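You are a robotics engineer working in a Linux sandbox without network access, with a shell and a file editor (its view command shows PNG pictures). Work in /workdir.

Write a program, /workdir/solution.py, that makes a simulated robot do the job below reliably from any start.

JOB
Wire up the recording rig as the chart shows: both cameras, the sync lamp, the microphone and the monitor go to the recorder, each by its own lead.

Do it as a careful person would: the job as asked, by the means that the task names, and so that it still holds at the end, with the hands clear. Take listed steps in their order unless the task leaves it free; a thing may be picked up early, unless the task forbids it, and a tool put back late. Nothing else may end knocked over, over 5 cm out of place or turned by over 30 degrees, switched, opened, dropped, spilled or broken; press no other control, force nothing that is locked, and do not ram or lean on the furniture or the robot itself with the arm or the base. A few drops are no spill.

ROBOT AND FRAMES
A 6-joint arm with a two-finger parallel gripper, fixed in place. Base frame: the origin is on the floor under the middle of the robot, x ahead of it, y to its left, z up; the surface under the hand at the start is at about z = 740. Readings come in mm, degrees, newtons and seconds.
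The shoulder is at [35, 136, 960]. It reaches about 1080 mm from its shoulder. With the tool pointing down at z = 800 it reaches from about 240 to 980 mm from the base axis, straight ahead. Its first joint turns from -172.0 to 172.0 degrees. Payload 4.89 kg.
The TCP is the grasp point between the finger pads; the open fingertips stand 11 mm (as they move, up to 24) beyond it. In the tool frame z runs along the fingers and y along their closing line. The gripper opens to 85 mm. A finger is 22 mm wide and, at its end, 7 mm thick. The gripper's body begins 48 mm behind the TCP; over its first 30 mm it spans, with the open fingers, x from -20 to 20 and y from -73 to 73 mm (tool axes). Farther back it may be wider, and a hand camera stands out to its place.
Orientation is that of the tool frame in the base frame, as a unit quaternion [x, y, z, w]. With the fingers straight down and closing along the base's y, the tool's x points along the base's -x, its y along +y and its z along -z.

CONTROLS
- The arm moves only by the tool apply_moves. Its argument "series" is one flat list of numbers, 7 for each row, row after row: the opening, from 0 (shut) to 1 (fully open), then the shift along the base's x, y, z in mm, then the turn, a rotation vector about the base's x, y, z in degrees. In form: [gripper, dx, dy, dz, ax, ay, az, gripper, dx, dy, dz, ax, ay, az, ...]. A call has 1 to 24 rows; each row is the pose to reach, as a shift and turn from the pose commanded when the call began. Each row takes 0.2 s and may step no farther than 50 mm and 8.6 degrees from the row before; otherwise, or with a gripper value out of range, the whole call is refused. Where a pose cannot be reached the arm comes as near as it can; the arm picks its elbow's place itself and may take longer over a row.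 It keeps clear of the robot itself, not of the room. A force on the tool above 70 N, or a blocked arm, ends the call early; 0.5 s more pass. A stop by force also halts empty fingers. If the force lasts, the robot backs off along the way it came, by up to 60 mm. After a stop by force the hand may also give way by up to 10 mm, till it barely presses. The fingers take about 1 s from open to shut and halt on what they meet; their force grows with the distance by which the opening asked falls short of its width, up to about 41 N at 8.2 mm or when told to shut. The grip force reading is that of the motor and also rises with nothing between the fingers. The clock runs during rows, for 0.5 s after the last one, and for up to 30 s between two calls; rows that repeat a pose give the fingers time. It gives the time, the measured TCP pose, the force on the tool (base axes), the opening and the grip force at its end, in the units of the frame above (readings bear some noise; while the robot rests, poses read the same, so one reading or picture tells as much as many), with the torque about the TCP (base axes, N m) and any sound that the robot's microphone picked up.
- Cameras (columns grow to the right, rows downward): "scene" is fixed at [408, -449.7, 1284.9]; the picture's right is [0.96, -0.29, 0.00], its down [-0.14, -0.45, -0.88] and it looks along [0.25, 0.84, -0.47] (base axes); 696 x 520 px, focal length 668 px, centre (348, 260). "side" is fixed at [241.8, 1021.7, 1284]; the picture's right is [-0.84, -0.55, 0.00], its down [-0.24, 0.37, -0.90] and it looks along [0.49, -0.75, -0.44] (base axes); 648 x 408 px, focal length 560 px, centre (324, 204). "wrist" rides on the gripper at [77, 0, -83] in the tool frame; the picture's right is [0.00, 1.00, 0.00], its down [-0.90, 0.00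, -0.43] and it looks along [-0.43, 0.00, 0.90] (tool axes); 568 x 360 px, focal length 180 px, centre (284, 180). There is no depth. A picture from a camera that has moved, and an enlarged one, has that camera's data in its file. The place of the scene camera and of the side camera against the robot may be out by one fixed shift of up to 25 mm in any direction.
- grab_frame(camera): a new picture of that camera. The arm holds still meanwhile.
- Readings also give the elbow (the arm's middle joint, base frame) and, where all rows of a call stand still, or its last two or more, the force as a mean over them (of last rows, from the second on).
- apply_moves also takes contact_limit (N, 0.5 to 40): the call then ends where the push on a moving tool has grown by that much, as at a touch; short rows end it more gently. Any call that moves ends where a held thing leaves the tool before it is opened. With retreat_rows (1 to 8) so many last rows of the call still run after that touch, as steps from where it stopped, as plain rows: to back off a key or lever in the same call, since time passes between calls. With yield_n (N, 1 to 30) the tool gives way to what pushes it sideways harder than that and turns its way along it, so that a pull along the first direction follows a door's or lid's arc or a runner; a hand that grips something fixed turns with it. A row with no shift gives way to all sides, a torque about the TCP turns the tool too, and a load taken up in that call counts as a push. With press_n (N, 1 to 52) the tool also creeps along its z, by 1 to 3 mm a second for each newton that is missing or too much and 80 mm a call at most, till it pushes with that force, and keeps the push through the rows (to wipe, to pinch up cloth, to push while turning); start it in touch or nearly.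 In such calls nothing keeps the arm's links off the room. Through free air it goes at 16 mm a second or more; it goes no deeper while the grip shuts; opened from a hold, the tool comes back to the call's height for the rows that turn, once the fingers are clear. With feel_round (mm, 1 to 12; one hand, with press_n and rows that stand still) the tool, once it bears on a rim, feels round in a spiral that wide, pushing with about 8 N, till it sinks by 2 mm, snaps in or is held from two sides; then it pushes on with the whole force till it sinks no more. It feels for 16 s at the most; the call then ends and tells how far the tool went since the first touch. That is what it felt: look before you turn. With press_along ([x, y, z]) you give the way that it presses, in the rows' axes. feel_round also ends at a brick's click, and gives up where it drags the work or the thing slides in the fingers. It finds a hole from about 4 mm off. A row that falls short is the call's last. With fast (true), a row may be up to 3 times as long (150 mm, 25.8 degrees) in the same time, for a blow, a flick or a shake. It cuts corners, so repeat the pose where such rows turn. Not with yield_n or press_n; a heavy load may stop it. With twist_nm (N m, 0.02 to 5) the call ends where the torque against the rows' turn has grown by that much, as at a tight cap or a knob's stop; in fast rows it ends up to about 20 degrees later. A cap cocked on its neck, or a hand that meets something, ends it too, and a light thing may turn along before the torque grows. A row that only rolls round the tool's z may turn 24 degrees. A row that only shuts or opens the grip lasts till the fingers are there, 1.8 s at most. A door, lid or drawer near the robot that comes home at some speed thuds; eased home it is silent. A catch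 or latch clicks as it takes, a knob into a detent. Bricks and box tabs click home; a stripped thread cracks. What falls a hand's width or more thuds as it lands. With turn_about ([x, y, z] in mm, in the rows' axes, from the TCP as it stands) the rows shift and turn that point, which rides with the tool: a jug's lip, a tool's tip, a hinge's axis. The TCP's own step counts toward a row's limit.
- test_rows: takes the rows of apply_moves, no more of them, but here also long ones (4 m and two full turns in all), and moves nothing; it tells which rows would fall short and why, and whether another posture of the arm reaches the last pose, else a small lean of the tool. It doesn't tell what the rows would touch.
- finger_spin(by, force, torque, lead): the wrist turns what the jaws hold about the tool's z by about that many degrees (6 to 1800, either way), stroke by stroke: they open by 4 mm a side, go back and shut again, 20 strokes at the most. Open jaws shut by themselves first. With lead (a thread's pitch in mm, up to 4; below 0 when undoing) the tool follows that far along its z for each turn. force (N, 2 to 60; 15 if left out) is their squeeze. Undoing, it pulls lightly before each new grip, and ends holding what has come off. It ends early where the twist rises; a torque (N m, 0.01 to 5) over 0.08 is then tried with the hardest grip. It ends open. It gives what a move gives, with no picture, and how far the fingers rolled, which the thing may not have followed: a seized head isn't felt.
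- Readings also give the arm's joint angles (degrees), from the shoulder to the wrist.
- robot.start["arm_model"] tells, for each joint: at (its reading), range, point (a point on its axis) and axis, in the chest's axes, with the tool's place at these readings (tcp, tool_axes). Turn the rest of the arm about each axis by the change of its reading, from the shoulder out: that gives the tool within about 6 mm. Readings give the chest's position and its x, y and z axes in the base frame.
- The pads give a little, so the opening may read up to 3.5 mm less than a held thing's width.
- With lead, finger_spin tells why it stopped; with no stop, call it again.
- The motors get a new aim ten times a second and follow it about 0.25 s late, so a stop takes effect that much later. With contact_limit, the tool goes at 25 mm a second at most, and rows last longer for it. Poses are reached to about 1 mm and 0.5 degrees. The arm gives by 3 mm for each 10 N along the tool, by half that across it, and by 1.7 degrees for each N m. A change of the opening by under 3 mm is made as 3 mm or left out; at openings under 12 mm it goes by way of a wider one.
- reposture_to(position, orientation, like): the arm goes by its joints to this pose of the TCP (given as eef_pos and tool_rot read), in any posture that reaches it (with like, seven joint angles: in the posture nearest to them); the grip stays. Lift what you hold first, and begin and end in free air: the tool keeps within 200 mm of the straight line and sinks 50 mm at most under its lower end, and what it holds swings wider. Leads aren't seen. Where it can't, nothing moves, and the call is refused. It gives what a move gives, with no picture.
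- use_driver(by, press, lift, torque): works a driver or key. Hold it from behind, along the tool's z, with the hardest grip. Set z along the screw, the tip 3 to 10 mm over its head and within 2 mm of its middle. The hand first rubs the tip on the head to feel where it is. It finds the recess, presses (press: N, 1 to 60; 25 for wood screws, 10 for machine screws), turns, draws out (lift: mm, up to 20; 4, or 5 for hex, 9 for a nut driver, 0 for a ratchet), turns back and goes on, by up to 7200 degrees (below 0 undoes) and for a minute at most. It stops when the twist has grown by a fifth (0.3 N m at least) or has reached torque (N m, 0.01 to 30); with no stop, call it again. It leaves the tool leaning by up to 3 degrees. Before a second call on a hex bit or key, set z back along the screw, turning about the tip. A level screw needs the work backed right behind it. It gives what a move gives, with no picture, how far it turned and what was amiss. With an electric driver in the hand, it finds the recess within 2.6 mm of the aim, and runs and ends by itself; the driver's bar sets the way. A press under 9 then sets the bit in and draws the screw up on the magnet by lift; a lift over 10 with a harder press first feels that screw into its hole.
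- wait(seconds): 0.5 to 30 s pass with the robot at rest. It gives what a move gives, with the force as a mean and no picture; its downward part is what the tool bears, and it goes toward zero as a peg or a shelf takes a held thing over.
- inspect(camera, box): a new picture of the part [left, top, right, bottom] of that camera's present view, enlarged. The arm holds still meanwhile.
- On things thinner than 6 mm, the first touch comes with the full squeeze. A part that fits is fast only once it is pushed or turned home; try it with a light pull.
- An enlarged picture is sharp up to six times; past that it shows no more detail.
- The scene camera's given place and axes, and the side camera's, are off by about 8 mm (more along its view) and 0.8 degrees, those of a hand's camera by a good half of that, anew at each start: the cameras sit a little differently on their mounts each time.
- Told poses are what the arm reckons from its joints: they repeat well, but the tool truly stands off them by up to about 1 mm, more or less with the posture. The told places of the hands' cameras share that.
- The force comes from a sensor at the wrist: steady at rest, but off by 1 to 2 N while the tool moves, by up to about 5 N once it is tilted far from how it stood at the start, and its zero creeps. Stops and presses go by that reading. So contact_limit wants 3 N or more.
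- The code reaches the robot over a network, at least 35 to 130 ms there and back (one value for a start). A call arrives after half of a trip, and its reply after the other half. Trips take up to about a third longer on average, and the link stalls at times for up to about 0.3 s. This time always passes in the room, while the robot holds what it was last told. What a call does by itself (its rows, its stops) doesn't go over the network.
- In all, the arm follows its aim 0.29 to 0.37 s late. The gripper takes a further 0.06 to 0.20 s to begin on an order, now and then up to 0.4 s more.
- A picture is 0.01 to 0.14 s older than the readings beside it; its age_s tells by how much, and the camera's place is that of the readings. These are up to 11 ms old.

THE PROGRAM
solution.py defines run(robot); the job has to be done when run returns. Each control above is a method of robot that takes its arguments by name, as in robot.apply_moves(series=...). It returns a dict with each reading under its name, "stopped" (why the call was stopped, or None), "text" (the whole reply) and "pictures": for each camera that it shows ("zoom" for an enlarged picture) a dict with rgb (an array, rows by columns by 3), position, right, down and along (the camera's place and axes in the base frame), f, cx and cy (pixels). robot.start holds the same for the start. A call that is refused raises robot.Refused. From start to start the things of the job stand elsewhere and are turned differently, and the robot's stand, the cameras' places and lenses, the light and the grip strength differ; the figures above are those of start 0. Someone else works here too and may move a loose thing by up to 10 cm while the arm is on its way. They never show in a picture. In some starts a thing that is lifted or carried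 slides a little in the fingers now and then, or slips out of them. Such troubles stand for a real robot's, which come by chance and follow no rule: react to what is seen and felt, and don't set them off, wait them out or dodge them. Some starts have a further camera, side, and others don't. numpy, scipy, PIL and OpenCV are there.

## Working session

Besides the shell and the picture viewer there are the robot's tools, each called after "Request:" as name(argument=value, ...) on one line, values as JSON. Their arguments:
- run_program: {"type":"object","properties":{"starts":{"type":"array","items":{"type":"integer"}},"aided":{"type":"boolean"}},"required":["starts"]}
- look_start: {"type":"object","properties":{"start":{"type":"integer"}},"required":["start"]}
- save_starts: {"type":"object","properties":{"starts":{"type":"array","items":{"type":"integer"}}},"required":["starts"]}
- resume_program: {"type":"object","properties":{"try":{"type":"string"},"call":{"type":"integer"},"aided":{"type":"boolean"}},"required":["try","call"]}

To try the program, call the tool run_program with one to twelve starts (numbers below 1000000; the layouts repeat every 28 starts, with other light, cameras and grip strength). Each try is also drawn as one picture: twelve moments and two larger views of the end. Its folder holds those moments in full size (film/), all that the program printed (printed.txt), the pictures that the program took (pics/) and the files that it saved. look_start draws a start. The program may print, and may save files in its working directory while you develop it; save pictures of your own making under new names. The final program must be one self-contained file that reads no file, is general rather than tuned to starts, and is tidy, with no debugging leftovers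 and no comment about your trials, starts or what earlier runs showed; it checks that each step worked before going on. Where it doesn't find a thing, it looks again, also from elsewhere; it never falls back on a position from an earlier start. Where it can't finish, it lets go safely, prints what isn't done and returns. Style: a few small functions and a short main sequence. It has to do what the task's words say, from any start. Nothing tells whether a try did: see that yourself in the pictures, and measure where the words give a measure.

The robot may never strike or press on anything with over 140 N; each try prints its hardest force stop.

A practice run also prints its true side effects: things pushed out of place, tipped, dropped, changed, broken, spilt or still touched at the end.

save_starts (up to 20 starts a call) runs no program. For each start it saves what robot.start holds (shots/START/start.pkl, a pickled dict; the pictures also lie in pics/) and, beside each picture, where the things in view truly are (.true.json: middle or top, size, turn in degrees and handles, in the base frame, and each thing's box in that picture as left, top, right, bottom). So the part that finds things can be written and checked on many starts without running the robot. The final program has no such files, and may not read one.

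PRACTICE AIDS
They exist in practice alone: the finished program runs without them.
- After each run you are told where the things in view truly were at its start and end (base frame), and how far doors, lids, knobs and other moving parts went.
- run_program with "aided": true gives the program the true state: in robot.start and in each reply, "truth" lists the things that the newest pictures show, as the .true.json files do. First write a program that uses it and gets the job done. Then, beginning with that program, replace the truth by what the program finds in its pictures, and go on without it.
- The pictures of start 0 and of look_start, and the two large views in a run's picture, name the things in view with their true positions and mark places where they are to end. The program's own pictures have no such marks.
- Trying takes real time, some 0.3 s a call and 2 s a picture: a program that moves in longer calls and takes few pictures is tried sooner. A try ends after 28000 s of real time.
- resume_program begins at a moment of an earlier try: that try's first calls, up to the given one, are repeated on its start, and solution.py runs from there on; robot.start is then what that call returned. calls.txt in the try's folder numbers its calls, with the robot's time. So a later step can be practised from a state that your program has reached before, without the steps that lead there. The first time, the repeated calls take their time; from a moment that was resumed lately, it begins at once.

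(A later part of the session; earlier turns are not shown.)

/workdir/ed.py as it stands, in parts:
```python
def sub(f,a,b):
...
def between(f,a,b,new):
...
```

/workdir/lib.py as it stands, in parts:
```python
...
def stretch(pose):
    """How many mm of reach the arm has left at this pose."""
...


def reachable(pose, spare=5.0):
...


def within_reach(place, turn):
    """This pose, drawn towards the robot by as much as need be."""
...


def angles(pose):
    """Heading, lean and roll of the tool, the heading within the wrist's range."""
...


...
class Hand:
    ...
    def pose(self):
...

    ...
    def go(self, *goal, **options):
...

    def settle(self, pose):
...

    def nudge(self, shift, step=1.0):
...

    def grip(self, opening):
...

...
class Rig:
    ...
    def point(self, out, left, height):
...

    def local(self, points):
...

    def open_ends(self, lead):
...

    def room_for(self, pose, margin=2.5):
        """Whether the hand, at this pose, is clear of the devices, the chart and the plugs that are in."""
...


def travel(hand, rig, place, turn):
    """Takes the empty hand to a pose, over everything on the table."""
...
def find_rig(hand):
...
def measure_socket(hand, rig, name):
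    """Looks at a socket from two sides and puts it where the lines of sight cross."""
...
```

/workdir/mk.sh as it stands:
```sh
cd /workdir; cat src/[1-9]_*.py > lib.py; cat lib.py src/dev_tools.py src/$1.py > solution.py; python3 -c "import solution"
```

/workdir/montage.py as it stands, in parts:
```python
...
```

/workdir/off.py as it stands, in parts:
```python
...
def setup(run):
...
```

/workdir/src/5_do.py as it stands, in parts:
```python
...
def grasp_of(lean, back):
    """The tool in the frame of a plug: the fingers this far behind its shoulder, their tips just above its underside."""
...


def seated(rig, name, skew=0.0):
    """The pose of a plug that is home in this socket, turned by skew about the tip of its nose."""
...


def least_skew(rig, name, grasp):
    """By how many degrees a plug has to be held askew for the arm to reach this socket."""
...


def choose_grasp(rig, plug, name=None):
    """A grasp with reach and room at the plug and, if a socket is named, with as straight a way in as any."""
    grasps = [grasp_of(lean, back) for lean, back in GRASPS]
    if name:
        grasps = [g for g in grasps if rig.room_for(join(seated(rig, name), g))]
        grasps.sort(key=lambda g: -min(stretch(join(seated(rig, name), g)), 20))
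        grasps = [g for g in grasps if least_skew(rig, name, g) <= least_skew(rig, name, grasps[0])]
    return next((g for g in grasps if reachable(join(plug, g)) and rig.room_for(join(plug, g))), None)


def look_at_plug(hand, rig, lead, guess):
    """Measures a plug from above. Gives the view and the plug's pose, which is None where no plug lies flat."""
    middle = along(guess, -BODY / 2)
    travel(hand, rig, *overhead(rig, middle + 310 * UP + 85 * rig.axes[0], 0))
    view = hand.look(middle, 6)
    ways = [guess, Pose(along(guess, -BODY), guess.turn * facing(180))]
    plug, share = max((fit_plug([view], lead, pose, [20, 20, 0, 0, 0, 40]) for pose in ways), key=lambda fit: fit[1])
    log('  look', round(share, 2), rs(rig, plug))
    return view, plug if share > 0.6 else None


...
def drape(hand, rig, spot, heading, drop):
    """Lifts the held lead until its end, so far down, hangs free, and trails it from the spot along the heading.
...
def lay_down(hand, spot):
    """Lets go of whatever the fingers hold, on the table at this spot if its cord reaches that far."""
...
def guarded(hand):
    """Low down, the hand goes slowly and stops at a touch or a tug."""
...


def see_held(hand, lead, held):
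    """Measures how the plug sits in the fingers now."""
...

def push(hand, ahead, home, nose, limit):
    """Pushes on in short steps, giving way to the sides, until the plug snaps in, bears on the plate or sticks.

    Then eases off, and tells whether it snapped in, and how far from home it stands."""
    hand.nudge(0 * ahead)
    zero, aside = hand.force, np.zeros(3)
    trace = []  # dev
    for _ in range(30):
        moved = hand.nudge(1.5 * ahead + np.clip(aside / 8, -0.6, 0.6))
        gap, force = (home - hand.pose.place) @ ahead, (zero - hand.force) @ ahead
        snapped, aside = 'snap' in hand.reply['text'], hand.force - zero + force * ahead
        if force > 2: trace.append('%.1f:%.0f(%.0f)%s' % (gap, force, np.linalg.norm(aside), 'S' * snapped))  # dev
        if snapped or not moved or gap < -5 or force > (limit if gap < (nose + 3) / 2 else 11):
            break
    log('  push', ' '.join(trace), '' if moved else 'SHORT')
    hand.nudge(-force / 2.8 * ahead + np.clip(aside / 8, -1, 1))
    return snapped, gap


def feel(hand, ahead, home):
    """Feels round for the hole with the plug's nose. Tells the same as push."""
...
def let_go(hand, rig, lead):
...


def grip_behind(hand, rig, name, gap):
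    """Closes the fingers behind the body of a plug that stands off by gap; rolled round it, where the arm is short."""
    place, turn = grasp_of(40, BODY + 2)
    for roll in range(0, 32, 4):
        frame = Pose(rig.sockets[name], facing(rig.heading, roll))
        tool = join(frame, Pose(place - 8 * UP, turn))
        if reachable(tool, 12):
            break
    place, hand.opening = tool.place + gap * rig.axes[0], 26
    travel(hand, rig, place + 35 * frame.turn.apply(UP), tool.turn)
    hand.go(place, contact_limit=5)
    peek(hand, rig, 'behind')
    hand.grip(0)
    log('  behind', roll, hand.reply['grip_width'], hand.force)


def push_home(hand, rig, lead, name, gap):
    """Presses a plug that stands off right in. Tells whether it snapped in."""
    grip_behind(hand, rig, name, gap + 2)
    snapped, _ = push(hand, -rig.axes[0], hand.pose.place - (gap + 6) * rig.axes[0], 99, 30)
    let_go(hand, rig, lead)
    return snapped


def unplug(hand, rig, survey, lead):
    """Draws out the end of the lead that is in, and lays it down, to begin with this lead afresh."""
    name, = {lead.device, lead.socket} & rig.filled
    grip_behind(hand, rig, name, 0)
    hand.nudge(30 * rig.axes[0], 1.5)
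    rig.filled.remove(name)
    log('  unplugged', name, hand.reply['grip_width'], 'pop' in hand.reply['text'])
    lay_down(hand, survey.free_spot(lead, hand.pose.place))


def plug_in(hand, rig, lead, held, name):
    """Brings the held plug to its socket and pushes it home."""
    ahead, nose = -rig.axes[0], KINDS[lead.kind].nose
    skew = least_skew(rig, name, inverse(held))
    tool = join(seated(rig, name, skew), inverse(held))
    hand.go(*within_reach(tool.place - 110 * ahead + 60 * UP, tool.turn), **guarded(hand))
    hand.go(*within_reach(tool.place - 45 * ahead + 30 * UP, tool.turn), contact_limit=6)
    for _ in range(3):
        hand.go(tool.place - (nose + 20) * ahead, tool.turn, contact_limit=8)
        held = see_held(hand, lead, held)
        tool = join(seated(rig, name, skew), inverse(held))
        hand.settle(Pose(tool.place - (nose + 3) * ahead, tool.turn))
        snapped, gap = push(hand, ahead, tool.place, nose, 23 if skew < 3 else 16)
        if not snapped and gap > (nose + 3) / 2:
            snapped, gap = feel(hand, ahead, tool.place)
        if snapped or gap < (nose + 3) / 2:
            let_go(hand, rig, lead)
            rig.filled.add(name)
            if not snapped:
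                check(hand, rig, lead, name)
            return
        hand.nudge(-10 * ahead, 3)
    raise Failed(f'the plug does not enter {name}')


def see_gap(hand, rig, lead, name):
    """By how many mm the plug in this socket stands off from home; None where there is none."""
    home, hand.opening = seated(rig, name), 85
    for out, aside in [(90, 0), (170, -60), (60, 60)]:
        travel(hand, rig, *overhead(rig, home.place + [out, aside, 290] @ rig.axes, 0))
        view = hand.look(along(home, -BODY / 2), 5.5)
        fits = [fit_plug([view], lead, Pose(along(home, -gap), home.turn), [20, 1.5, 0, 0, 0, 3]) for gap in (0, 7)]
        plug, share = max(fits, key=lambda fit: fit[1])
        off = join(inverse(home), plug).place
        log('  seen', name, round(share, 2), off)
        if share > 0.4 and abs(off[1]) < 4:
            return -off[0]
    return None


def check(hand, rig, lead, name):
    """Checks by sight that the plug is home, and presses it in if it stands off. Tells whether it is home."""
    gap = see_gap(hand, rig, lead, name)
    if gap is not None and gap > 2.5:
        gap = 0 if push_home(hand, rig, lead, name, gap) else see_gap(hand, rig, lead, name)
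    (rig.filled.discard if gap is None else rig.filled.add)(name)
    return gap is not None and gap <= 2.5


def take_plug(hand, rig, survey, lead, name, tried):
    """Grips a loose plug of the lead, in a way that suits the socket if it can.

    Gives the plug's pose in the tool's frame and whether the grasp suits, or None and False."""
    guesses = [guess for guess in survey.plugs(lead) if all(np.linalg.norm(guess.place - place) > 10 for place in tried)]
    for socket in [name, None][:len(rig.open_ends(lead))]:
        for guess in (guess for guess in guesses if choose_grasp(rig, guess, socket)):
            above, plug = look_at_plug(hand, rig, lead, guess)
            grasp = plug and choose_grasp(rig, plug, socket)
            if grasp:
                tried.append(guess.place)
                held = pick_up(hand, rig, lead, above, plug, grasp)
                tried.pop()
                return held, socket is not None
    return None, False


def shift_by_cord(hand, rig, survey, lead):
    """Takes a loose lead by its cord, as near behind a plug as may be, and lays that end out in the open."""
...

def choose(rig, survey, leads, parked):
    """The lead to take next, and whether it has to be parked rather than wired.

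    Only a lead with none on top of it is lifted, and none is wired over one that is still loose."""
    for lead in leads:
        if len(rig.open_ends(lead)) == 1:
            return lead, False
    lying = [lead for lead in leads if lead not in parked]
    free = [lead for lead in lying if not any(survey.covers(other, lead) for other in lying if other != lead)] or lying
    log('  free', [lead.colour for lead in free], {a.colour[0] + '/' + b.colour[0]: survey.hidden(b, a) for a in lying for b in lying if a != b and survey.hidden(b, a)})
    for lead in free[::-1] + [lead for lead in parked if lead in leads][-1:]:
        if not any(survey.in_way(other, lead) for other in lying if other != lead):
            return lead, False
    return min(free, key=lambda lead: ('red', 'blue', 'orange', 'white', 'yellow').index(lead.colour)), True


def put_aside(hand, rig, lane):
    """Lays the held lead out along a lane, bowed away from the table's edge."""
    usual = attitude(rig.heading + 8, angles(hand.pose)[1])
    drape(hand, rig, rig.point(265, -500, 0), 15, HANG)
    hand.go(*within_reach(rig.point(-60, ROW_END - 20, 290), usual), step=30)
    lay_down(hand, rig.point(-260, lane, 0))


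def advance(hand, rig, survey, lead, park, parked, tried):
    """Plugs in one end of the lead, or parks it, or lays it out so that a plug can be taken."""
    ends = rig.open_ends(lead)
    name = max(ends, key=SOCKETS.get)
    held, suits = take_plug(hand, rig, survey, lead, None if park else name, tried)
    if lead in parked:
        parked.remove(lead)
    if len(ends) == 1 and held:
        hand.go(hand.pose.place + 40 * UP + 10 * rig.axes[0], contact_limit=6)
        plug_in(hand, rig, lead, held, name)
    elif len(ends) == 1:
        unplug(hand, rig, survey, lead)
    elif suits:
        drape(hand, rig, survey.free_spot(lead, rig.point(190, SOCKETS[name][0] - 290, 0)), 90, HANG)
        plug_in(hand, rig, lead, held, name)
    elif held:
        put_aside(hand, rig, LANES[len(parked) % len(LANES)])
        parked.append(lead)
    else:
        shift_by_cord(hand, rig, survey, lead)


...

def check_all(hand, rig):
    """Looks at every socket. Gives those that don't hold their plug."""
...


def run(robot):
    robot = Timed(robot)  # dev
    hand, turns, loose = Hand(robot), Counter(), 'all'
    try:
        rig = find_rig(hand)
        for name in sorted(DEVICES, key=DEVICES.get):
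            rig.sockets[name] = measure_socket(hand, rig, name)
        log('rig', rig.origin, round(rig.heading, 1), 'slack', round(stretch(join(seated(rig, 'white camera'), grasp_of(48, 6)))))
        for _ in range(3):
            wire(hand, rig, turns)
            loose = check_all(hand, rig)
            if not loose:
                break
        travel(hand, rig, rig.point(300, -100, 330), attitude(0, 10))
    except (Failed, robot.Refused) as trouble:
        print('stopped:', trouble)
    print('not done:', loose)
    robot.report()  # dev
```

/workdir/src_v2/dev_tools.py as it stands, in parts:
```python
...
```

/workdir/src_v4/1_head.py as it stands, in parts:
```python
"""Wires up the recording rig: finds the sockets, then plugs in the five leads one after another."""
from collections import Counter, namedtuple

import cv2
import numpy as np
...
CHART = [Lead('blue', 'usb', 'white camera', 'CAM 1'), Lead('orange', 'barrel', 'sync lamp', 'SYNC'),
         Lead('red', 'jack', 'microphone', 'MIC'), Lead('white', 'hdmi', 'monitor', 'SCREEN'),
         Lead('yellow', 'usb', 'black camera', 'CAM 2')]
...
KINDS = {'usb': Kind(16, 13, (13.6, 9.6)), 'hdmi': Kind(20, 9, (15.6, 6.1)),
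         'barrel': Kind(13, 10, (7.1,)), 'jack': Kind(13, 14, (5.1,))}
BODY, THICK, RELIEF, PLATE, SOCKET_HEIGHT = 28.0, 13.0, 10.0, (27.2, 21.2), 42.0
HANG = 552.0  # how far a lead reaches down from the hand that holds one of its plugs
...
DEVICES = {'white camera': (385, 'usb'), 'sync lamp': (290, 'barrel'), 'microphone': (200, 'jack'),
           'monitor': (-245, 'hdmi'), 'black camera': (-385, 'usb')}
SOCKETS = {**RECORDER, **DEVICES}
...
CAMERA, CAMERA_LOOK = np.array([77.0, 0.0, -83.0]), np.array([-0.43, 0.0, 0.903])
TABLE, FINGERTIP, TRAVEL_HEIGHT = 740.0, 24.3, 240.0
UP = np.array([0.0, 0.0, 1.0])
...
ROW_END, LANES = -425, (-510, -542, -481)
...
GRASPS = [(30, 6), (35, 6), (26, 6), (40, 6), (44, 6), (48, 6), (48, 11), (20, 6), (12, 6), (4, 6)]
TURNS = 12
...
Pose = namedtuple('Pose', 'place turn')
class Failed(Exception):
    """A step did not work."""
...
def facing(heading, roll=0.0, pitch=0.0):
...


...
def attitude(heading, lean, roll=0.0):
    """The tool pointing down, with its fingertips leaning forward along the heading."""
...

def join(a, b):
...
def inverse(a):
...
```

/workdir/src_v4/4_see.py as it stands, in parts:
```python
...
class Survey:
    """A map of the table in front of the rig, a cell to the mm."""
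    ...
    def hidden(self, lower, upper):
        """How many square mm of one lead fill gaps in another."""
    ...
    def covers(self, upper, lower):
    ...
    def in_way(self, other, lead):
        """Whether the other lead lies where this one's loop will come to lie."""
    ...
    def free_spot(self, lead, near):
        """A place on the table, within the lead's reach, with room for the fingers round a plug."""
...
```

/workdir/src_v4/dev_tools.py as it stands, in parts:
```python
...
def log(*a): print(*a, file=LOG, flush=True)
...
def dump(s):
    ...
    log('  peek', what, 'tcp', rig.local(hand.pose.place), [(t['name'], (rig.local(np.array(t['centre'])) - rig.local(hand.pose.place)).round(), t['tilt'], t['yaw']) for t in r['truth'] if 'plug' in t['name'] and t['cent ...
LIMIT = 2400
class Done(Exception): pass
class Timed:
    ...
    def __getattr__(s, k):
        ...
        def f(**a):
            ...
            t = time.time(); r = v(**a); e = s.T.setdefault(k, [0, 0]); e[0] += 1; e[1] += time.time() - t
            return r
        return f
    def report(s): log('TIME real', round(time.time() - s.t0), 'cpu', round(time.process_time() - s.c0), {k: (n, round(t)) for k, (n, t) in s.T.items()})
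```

View /workdir/v1.png

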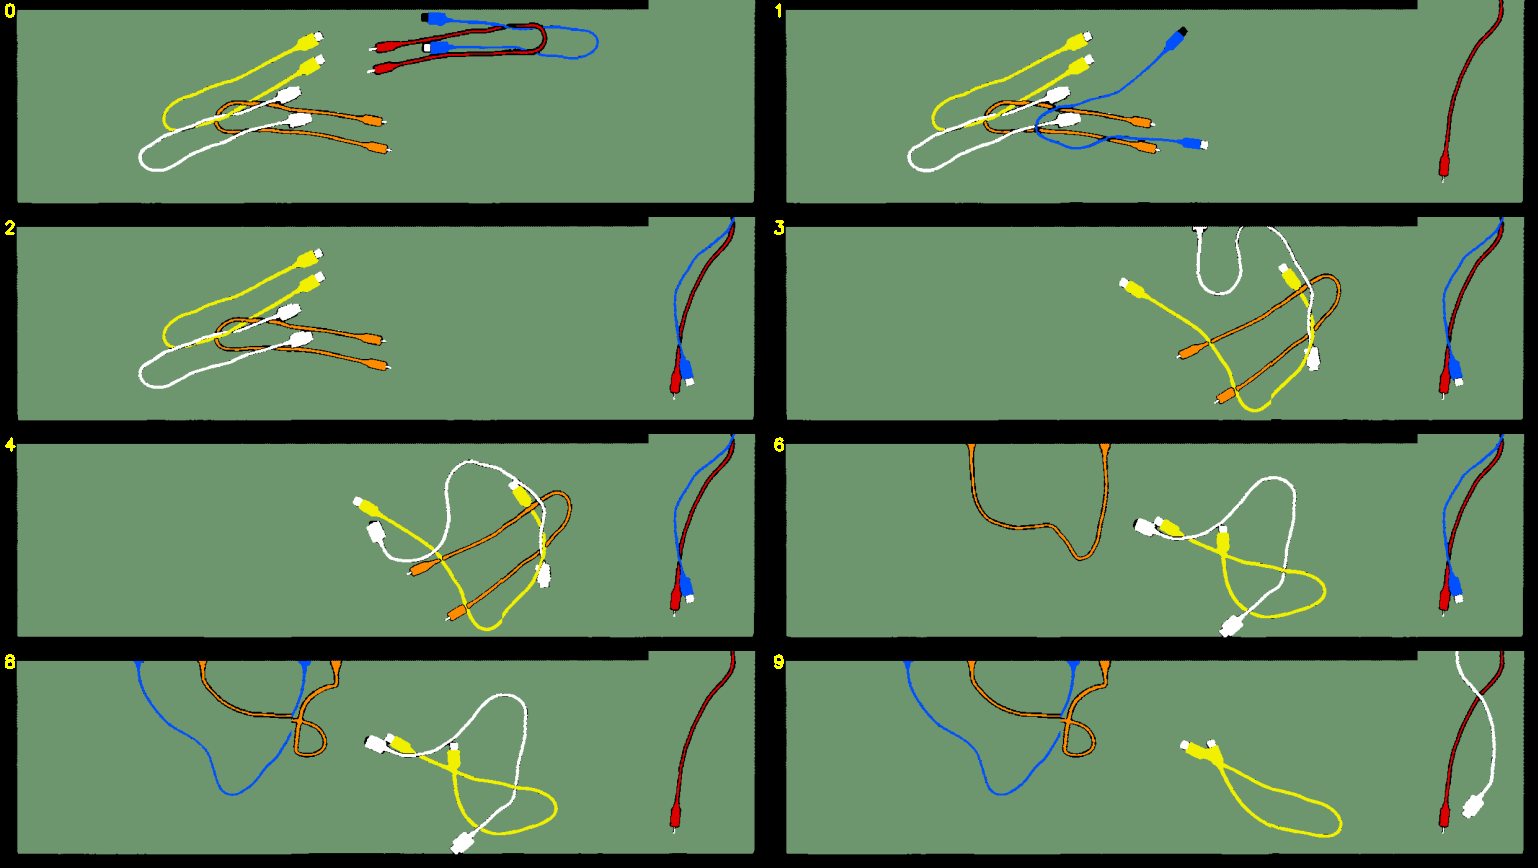

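View /workdir/runs/018_start18/film.png

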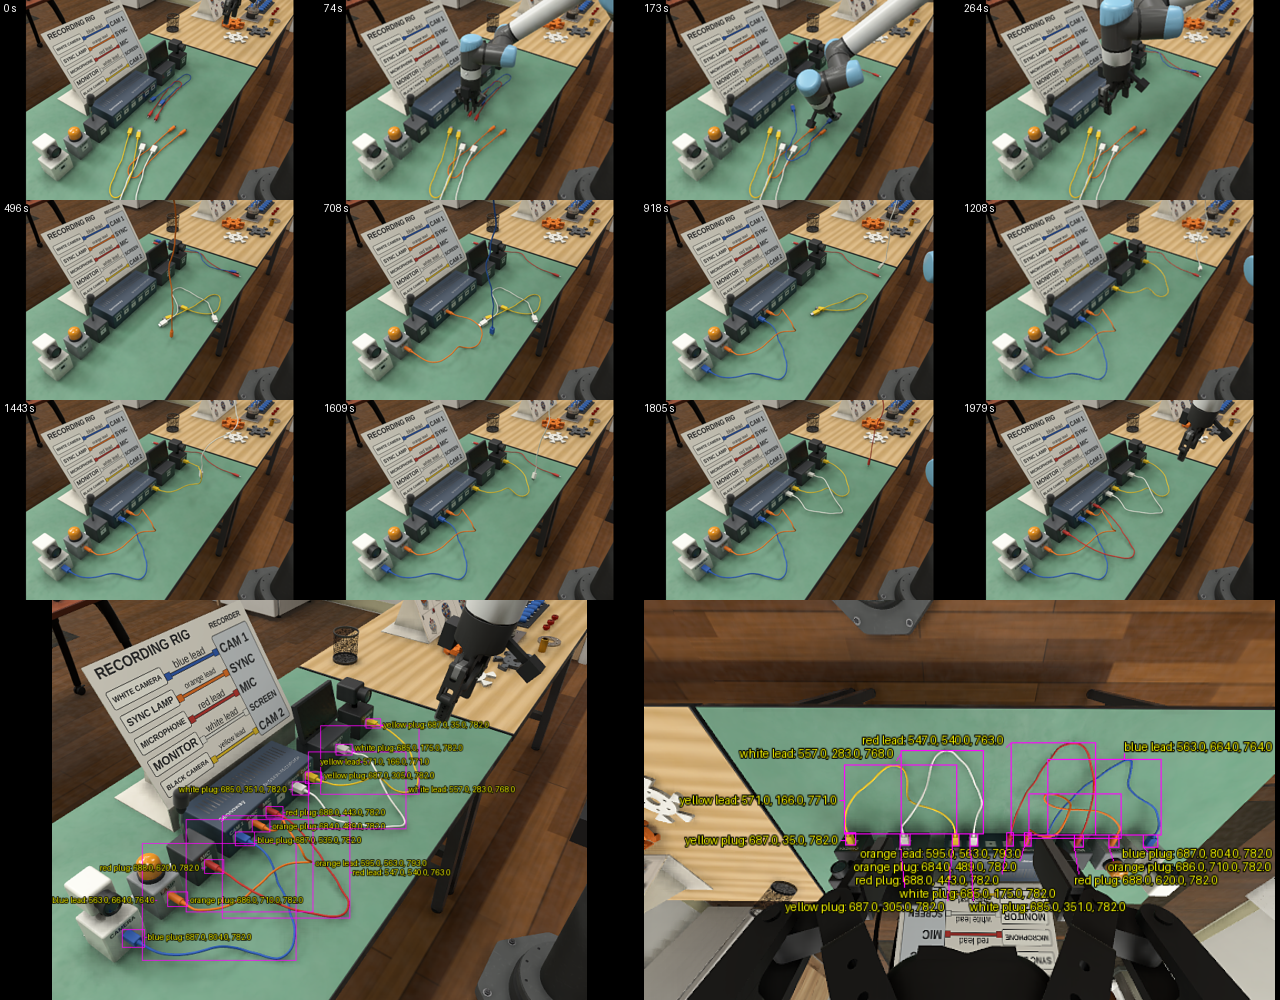

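```bash
cd /workdir && cat > t_drag.py <<'E'
import cv2,sys,glob,numpy as np,re
COL = {'white': (255, 255, 255), 'blue': (255, 80, 0), 'orange': (0, 140, 255), 'red': (0, 0, 220), 'yellow': (0, 240, 240)}
for r in sorted(glob.glob('runs/%s_start*'%sys.argv[1])):
    steps=[(l.split()[0],l.split()[-1]) for l in open(r+'/log.txt') if re.search(r' map\d\d$',l.strip()) ]
    def cen(m):
        im=cv2.imread(r+'/'+m+'.png'); out={}
        for c,v in COL.items():
            k=cv2.morphologyEx((im==v).all(2).astype(np.uint8),cv2.MORPH_OPEN,np.ones((2,2)))
            n,lab,st,_=cv2.connectedComponentsWithStats(cv2.dilate(k,np.ones((9,9))))
            big=np.isin(lab,[i for i in range(1,n) if st[i,4]>900])&(k>0)
            p=np.argwhere(big); out[c]=p.mean(0) if len(p)>300 else None
        return out
    C=[cen(m) for _,m in steps]; ev=[]
    for k in range(len(steps)-1):
        for c in COL:
            if c!=steps[k][0] and C[k][c] is not None:
                if C[k+1][c] is None: ev.append('%s:%s->%s LOST'%(steps[k][1],steps[k][0],c))
                elif (d:=np.linalg.norm(C[k][c]-C[k+1][c]))>45: ev.append('%s:%s->%s %d'%(steps[k][1],steps[k][0],c,d))
    print(r[5:],len(steps),ev)
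E
python3 t_drag.py 018; python3 t_drag.py 016; python3 t_drag.py 017
```

```text
018_start0 12 []
018_start1 12 []
018_start10 16 ['map00:red->blue 97']
018_start12 19 ['map05:orange->blue 47', 'map06:white->orange 77', 'map10:white->orange 79']
018_start14 16 []
018_start16 20 ['map00:blue->orange 54', 'map01:red->orange 57', 'map03:yellow->orange 90', 'map07:orange->yellow 55', 'map11:blue->orange 62', 'map14:blue->orange LOST', 'map14:blue->yellow 85', 'map15:blue->yellow 85', 'map18:blue->orange 52']
018_start17 12 ['map02:yellow->white 133']
018_start18 20 ['map00:red->blue 239', 'map02:white->orange 276', 'map02:white->yellow 338']
018_start22 12 []
018_start25 14 []
016_start1 20 []
016_start12 22 []
016_start14 15 []
016_start16 17 ['map08:yellow->orange LOST', 'map11:red->orange 84', 'map12:red->orange 91', 'map13:blue->orange 59']
016_start22 15 ['map09:blue->orange 48', 'map10:blue->orange 50']
016_start25 18 []
017_start0 40 ['map02:white->red 138', 'map06:orange->red 105', 'map07:orange->red 110', 'map13:yellow->red 170', 'map15:yellow->red LOST', 'map21:white->red 154', 'map22:white->red 361', 'map22:white->yellow 59', 'map24:white->red 241', 'map24:white->yellow 61', 'map25:white->blue 145', 'map25:white->red LOST', 'map27:blue->red LOST', 'map33:red->blue 90', 'map35:red->white 51', 'map35:red->blue 54']
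017_start1 40 ['map08:white->red 75', 'map09:orange->blue 122', 'map09:orange->red 65', 'map20:yellow->orange 63', 'map34:red->blue 125', 'map34:red->orange 62']
017_start10 100 ['map00:red->blue 101']
017_start12 40 ['map12:white->orange 53', 'map15:white->orange 52', 'map19:yellow->white 110', 'map26:blue->yellow 70', 'map30:blue->yellow 60', 'map32:blue->white 67']
017_start14 40 ['map15:yellow->red 97', 'map17:yellow->red 110', 'map22:orange->blue 94', 'map23:orange->blue 63']
017_start16 2 []
017_start17 40 ['map02:yellow->white 127', 'map22:yellow->blue 106', 'map24:yellow->red 99', 'map26:blue->yellow 52', 'map33:red->yellow 61']
017_start18 36 ['map04:white->blue 71', 'map04:white->orange 319', 'map04:white->yellow 391']
017_start22 40 ['map02:yellow->blue 67', 'map06:white->red 179', 'map07:orange->blue 98', 'map08:orange->blue 46', 'map09:orange->blue 65', 'map11:orange->blue 68', 'map13:orange->red 47', 'map14:orange->blue 114', 'map15:white->red 173', 'map23:yellow->orange 60', 'map26:blue->white 50', 'map26:blue->yellow 49']
017_start7 100 []
```

```bash
cd /workdir && ls shots/0; ls shots/0/pics; python3 - <<'E'
import cv2,glob,json,numpy as np
import geo
print(open('geo.py').read())
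E
```

```text
pics
start.pkl
000_scene.json
000_scene.png
000_scene.true.json
000_side.json
000_side.png
000_side.true.json
000_wrist.json
000_wrist.png
000_wrist.true.json
import numpy as np, json, cv2, pickle
def load(path):
    c=json.load(open(path.replace('.png','.json')))
    for k in ('position','right','down','along'): c[k]=np.array(c[k],float)
    c['rgb']=cv2.imread(path)[:,:,::-1].copy()
    return c
def ray(c,u,v):
    d=c['along']+c['right']*(u-c['cx'])/c['f']+c['down']*(v-c['cy'])/c['f']
    return d/np.linalg.norm(d)
def onz(c,u,v,z):
    d=ray(c,u,v); return c['position']+d*(z-c['position'][2])/d[2]
def onx(c,u,v,x):
    d=ray(c,u,v); return c['position']+d*(x-c['position'][0])/d[0]
def proj(c,P):
    d=np.asarray(P,float)-c['position']; z=d@c['along']
    return np.stack([c['cx']+c['f']*(d@c['right'])/z,c['cy']+c['f']*(d@c['down'])/z],-1)
def tri(obs):
    A=np.zeros((3,3));b=np.zeros(3)
    for c,u,v in obs:
        d=ray(c,u,v);M=np.eye(3)-np.outer(d,d);A+=M;b+=M@c['position']
    return np.linalg.solve(A,b)
def rectify(pics, origin, ex, ey, size):
    """plane image: pixel (i,j) <-> origin + j*ex + i*ey"""
    H,W=size; out=np.zeros((H,W,3),np.uint8)
    jj,ii=np.meshgrid(np.arange(W),np.arange(H))
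    P=np.array(origin,float)+jj[...,None]*np.array(ex,float)+ii[...,None]*np.array(ey,float)
    for c in pics:
        uv=(proj(c,P)-0.5).astype(np.float32); h,w=c['rgb'].shape[:2]
        ok=(uv[...,0]>-0.6)&(uv[...,0]<w-0.4)&(uv[...,1]>-0.6)&(uv[...,1]<h-0.4)&((P-c['position'])@c['along']>0)
        im=cv2.remap(c['rgb'],uv[...,0],uv[...,1],cv2.INTER_LINEAR,borderMode=cv2.BORDER_REPLICATE)
        out[ok]=im[ok]
    return out
def save(name,rgb): cv2.imwrite(name,np.ascontiguousarray(rgb[:,:,::-1]) if rgb.ndim==3 else rgb)
```

```bash
cd /workdir && python3 - <<'E'
from ed import *
sub('1_head.py','from collections import Counter, namedtuple\n','from collections import Counter, namedtuple\nfrom contextlib import suppress\n')
sub('1_head.py',"TABLE, FINGERTIP, TRAVEL_HEIGHT = 740.0, 24.3, 240.0","TABLE, FINGERTIP = 740.0, 24.3")
between('5_do.py','def grip_behind','def plug_in','''def push_home(hand, rig, lead, name, gap):
    """Presses in a plug that stands off by gap, from behind its body; rolled round it, where the arm is short."""
    (place, turn), out = grasp_of(40, BODY + 2), rig.axes[0]
    for roll in range(0, 32, 4):
        frame = Pose(rig.sockets[name], facing(rig.heading, roll))
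        tool = join(frame, Pose(place - 8 * UP, turn))
        if reachable(tool, 12):
            break
    hand.opening = 26
    travel(hand, rig, tool.place + (gap + 2) * out + 35 * frame.turn.apply(UP), tool.turn)
    hand.go(tool.place + (gap + 2) * out, contact_limit=5)
    hand.grip(0)
    log('  behind', roll, hand.reply['grip_width'])
    push(hand, -out, tool.place - 4 * out, np.inf, 24)
    let_go(hand, rig, lead)


def unplug(hand, rig, lead):
    """Draws out, by its body, the plug of a lead that is in at one end. Gives its pose in the tool's frame."""
    name, = {lead.device, lead.socket} & rig.filled
    rig.filled.remove(name)
    grasp = best_grasps(rig, name)[0]
    tool = join(seated(rig, name, least_skew(rig, name, grasp)), grasp)
    hand.opening = KINDS[lead.kind].width + 12
    travel(hand, rig, tool.place + 35 * UP, tool.turn)
    hand.go(*tool, contact_limit=5)
    hand.grip(0)
    hand.nudge(30 * rig.axes[0], 1.5)
    log('  unplugged', name, hand.reply['grip_width'], 'pop' in hand.reply['text'])
    return see_held(hand, lead, inverse(grasp))


''')
between('5_do.py','def choose_grasp','def look_at_plug','''def best_grasps(rig, name):
    """The grasps that have room at this socket and as straight a way in as any."""
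    grasps = [g for g in (grasp_of(*grasp) for grasp in GRASPS) if rig.room_for(join(seated(rig, name), g))]
    grasps.sort(key=lambda g: -min(stretch(join(seated(rig, name), g)), 20))
    return [g for g in grasps if least_skew(rig, name, g) <= least_skew(rig, name, grasps[0])]


def choose_grasp(rig, plug, name=None):
    """A grasp with reach and room at the plug that, if a socket is named, suits that too."""
    grasps = best_grasps(rig, name) if name else [grasp_of(*grasp) for grasp in GRASPS]
    return next((g for g in grasps if reachable(join(plug, g)) and rig.room_for(join(plug, g))), None)


''')
sub('5_do.py','''def push(hand, ahead, home, nose, limit):
    """Pushes on in short steps, giving way to the sides, until the plug snaps in, bears on the plate or sticks.

    Then eases off, and tells whether it snapped in, and how far from home it stands."""''','''def push(hand, ahead, home, entered, limit):
    """Pushes on in short steps, giving way to the sides: lightly, and up to the limit once within entered of home.

    Then eases off, and tells whether the plug snapped in, and how far from home it stands."""''')
sub('5_do.py','force > (limit if gap < (nose + 3) / 2 else 11)','force > (limit if gap < entered else 11)')
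between('5_do.py','def plug_in','def see_gap','''def plug_in(hand, rig, lead, held, name):
    """Brings the held plug to its socket and pushes it home."""
    ahead, nose = -rig.axes[0], KINDS[lead.kind].nose
    skew, entered = least_skew(rig, name, inverse(held)), (nose + 3) / 2
    tool = join(seated(rig, name, skew), inverse(held))
    hand.go(*within_reach(tool.place - 110 * ahead + 60 * UP, tool.turn), **guarded(hand))
    hand.go(*within_reach(tool.place - 45 * ahead + 30 * UP, tool.turn), contact_limit=6)
    for _ in range(3):
        hand.go(tool.place - (nose + 20) * ahead, tool.turn, contact_limit=8)
        held = see_held(hand, lead, held)
        tool = join(seated(rig, name, skew), inverse(held))
        hand.settle(Pose(tool.place - (nose + 3) * ahead, tool.turn))
        snapped, gap = push(hand, ahead, tool.place, entered, 23 if skew < 3 else 16)
        if not snapped and gap > entered:
            snapped, gap = feel(hand, ahead, tool.place)
        if snapped or gap < entered:
            let_go(hand, rig, lead)
            rig.filled.add(name)
            if not snapped:
                check(hand, rig, lead, name)
            return
        hand.nudge(-10 * ahead, 3)
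    raise Failed(f'the plug does not enter {name}')


''')
between('5_do.py','def check(','def take_plug','''def check(hand, rig, lead, name):
    """Checks by sight that the plug is home, and presses it in if it stands off. Tells whether it is home."""
    gap = see_gap(hand, rig, lead, name)
    if gap is not None and gap > 2.5:
        with suppress(Failed):
            push_home(hand, rig, lead, name, gap)
        gap = see_gap(hand, rig, lead, name)
    (rig.filled.discard if gap is None else rig.filled.add)(name)
    return gap is not None and gap <= 2.5


''')
between('5_do.py','def choose(','def put_aside','''def choose(rig, survey, leads, parked):
    """The lead to take next, and whether a loose lead lies in its way, so that it has to be parked rather than wired.

    A lead that is in at one end comes first. Of the others, only one with none on top of it is lifted."""
    lying = [lead for lead in leads if lead not in parked]
    begun = [lead for lead in leads if len(rig.open_ends(lead)) == 1][:1]
    free = begun or [lead for lead in lying if not any(survey.covers(other, lead) for other in lying if other != lead)] or lying
    log('  free', [lead.colour for lead in free], {a.colour[0] + '/' + b.colour[0]: survey.hidden(b, a) for a in lying for b in lying if a != b and survey.hidden(b, a)})
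    for lead in begun or free[::-1] + [lead for lead in parked if lead in leads][-1:]:
        if not any(survey.in_way(other, lead) for other in lying if other != lead):
            return lead, False
    return min(free, key=lambda lead: ('red', 'blue', 'orange', 'white', 'yellow').index(lead.colour)), True


''')
between('5_do.py','def advance','def check_all','''def advance(hand, rig, survey, lead, blocked, parked, tried):
    """Plugs in one end of the lead, or parks it, or lays it out so that a plug can be taken."""
    ends = rig.open_ends(lead)
    name = max(ends, key=SOCKETS.get)
    held, suits = take_plug(hand, rig, survey, lead, None if blocked and len(ends) == 2 else name, tried)
    if lead in parked:
        parked.remove(lead)
    if len(ends) == 1:
        if held:
            hand.go(hand.pose.place + 40 * UP + 10 * rig.axes[0], contact_limit=6)
            return plug_in(hand, rig, lead, held, name)
        held, suits, name = unplug(hand, rig, lead), not blocked, max(lead.device, lead.socket, key=SOCKETS.get)
    if suits:
        drape(hand, rig, survey.free_spot(lead, rig.point(190, SOCKETS[name][0] - 290, 0)), 90, HANG)
        plug_in(hand, rig, lead, held, name)
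    elif held:
        put_aside(hand, rig, LANES[len(parked) % len(LANES)])
        parked.append(lead)
    else:
        shift_by_cord(hand, rig, survey, lead)


def wire(hand, rig, turns):
    """Works on until every lead is in at both ends, or has been tried often enough."""
    parked, tried = [], []
    while leads := [lead for lead in CHART if rig.open_ends(lead) and turns[lead] < TURNS]:
        survey = Survey(hand, rig)
        lead, blocked = choose(rig, survey, leads, parked)
        turns[lead] += 1
        log(lead.colour, 'PARK' * blocked, rig.open_ends(lead), 't', hand.reply['t'], dump(survey))
        try:
            advance(hand, rig, survey, lead, blocked, parked, tried)
        except (Failed, hand.robot.Refused) as trouble:
            print(f'{lead.colour} lead: {trouble}')
            log('  FAILED', trouble, hand.reply['stopped'], rig.local(hand.pose.place))
            lay_down(hand, survey.free_spot(lead, hand.pose.place))
            for name in (lead.device, lead.socket):
                check(hand, rig, lead, name)


''')
between('5_do.py','def run(',None,'''def run(robot):
    robot = Timed(robot)  # dev
    hand, turns, loose = Hand(robot), Counter(), [name for lead in CHART for name in (lead.device, lead.socket)]
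    try:
        rig = find_rig(hand)
        for name in sorted(DEVICES, key=DEVICES.get):
            rig.sockets[name] = measure_socket(hand, rig, name)
        log('rig', rig.origin, round(rig.heading, 1), 'slack', round(stretch(join(seated(rig, 'white camera'), grasp_of(48, 6)))))
        for _ in range(3):
            wire(hand, rig, turns)
            loose = check_all(hand, rig)
            if not loose:
                break
        travel(hand, rig, rig.point(300, -100, 330), attitude(0, 10))
    except (Failed, robot.Refused) as trouble:
        print(f'Stopped: {trouble}')
        lay_down(hand, hand.pose.place)
    print(f'Not plugged in: {", ".join(loose)}' if loose else 'All ten plugs are home.')
    robot.report()  # dev
''')
sub('dev_tools.py',"            return r\n","""            t = r.get('text', '')
            for part in t.split('\\n'):
                if (part.startswith('heard') and part.strip() != 'heard: snap') or 'left the tool' in part: log('  EVENT', r.get('t'), r.get('eef_pos'), part[:140])
            return r
""")
E
grep -n "free_spot" -A9 src/4_see.py | head -14; grep -rhoE "heard[^|]*" runs/*/log.txt | sort | uniq -c | sort -rn | head
```

```text
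94:    def free_spot(self, lead, near):
95-        """A place on the table, within the lead's reach, with room for the fingers round a plug."""
96-        others = np.max([self.shape(other) for other in CHART if other != lead], 0)
97-        clear, edge = (cv2.distanceTransform(np.pad(mask[1:-1, 1:-1], 1).astype(np.uint8), cv2.DIST_L2, 3)
98-                       for mask in (others == 0, self.top))
99-        score = (np.minimum(clear, 50) - 0.15 * self.distances(near) - np.maximum(150 - self.outs, 0)
100-                 - np.maximum(110 - edge, 0) - np.maximum(self.from_anchor(lead) - 350, 0))
101-        return self.cells.reshape(-1, 3)[score.argmax()] * [1, 1, 0] + TABLE * UP
102-
103-    def handles(self, lead, cost):
      1 heard: thud 
      1 heard: rip 
      1 heard: pop 
```

```bash
cd /workdir && cat > final.py <<'E'
"""Builds the tidy program: the parts in src, without the lines that only serve development."""
import glob,re,ast,sys
parts=[]
for f in sorted(glob.glob('/workdir/src/[1-9]_*.py')):
    keep=[l for l in open(f) if not re.match(r'\s*(log|peek)\(',l) and not l.rstrip().endswith('# dev')]
    parts.append(''.join(keep).strip('\n')+'\n')
text='\n\n'.join(parts)
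ast.parse(text)
assert not re.search(r'(?<![.\w])(log|peek|dump|rs|ps|Timed)\(',text)
open(sys.argv[1],'w').write(text)
print(len(text.splitlines()),'lines; longest',max(map(len,text.splitlines())))
E
python3 final.py /workdir/tidy.py && (python3 -m pyflakes tidy.py || true); python3 - <<'E'
import ast,re
t=open('/workdir/tidy.py').read()
tree=ast.parse(t)
names=[n.name for n in ast.walk(tree) if isinstance(n,(ast.FunctionDef,ast.ClassDef))]+[x.id for n in tree.body if isinstance(n,ast.Assign) for tt in n.targets for x in ast.walk(tt) if isinstance(x,ast.Name)]
print([n for n in names if len(re.findall(r'\b'+n+r'\b',t))<2])
print([(i+1,len(l)) for i,l in enumerate(t.splitlines()) if len(l)>122])
E
sh mk.sh none; cat > t_u.py <<'E'
from off import *
import lib
for r in ('018_start16','018_start22','018_start1','018_start10'):
    m,rig=setup('runs/'+r)
    rig.filled=set(SOCKETS)-{'PHONES'}
    row=[]
    for n in list(rig.filled):
        rig.filled.remove(n); g=best_grasps(rig,n); row.append((n,len(g),round(angles(Pose(np.array([600.,0,800]),g[0].turn))[1]),least_skew(rig,n,g[0]))); rig.filled.add(n)
    print(r,row)
E
python3 t_u.py
```

```text
900 lines; longest 128
['run']
[(184, 127), (420, 123), (826, 128), (881, 127)]
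018_start16 [('white camera', 1, 48, 10), ('SYNC', 10, 30, 0), ('black camera', 7, 30, 0), ('CAM 2', 9, 30, 0), ('sync lamp', 8, 30, 0), ('microphone', 7, 30, 0), ('MIC', 10, 30, 0), ('CAM 1', 10, 30, 0), ('SCREEN', 10, 30, 0), ('monitor', 9, 30, 0)]
018_start22 [('white camera', 4, 48, 0), ('SYNC', 10, 30, 0), ('black camera', 7, 30, 0), ('CAM 2', 9, 30, 0), ('sync lamp', 9, 30, 0), ('microphone', 7, 30, 0), ('MIC', 10, 30, 0), ('CAM 1', 10, 30, 0), ('SCREEN', 10, 30, 0), ('monitor', 9, 30, 0)]
018_start1 [('white camera', 7, 30, 0), ('SYNC', 10, 30, 0), ('black camera', 7, 30, 0), ('CAM 2', 9, 30, 0), ('sync lamp', 9, 30, 0), ('microphone', 7, 30, 0), ('MIC', 10, 30, 0), ('CAM 1', 10, 30, 0), ('SCREEN', 10, 30, 0), ('monitor', 9, 30, 0)]
018_start10 [('white camera', 1, 48, 3), ('SYNC', 10, 30, 0), ('black camera', 7, 30, 0), ('CAM 2', 9, 30, 0), ('sync lamp', 9, 30, 0), ('microphone', 7, 30, 0), ('MIC', 10, 30, 0), ('CAM 1', 10, 30, 0), ('SCREEN', 10, 30, 0), ('monitor', 9, 30, 0)]
python3.13: No module named pyflakes
```

```bash
cd /workdir && sed -i 's/^LIMIT = 2400/LIMIT = 3200/' src/dev_tools.py && sh mk.sh none && grep -n "^LIMIT" solution.py
```

```text
948:LIMIT = 3200
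```

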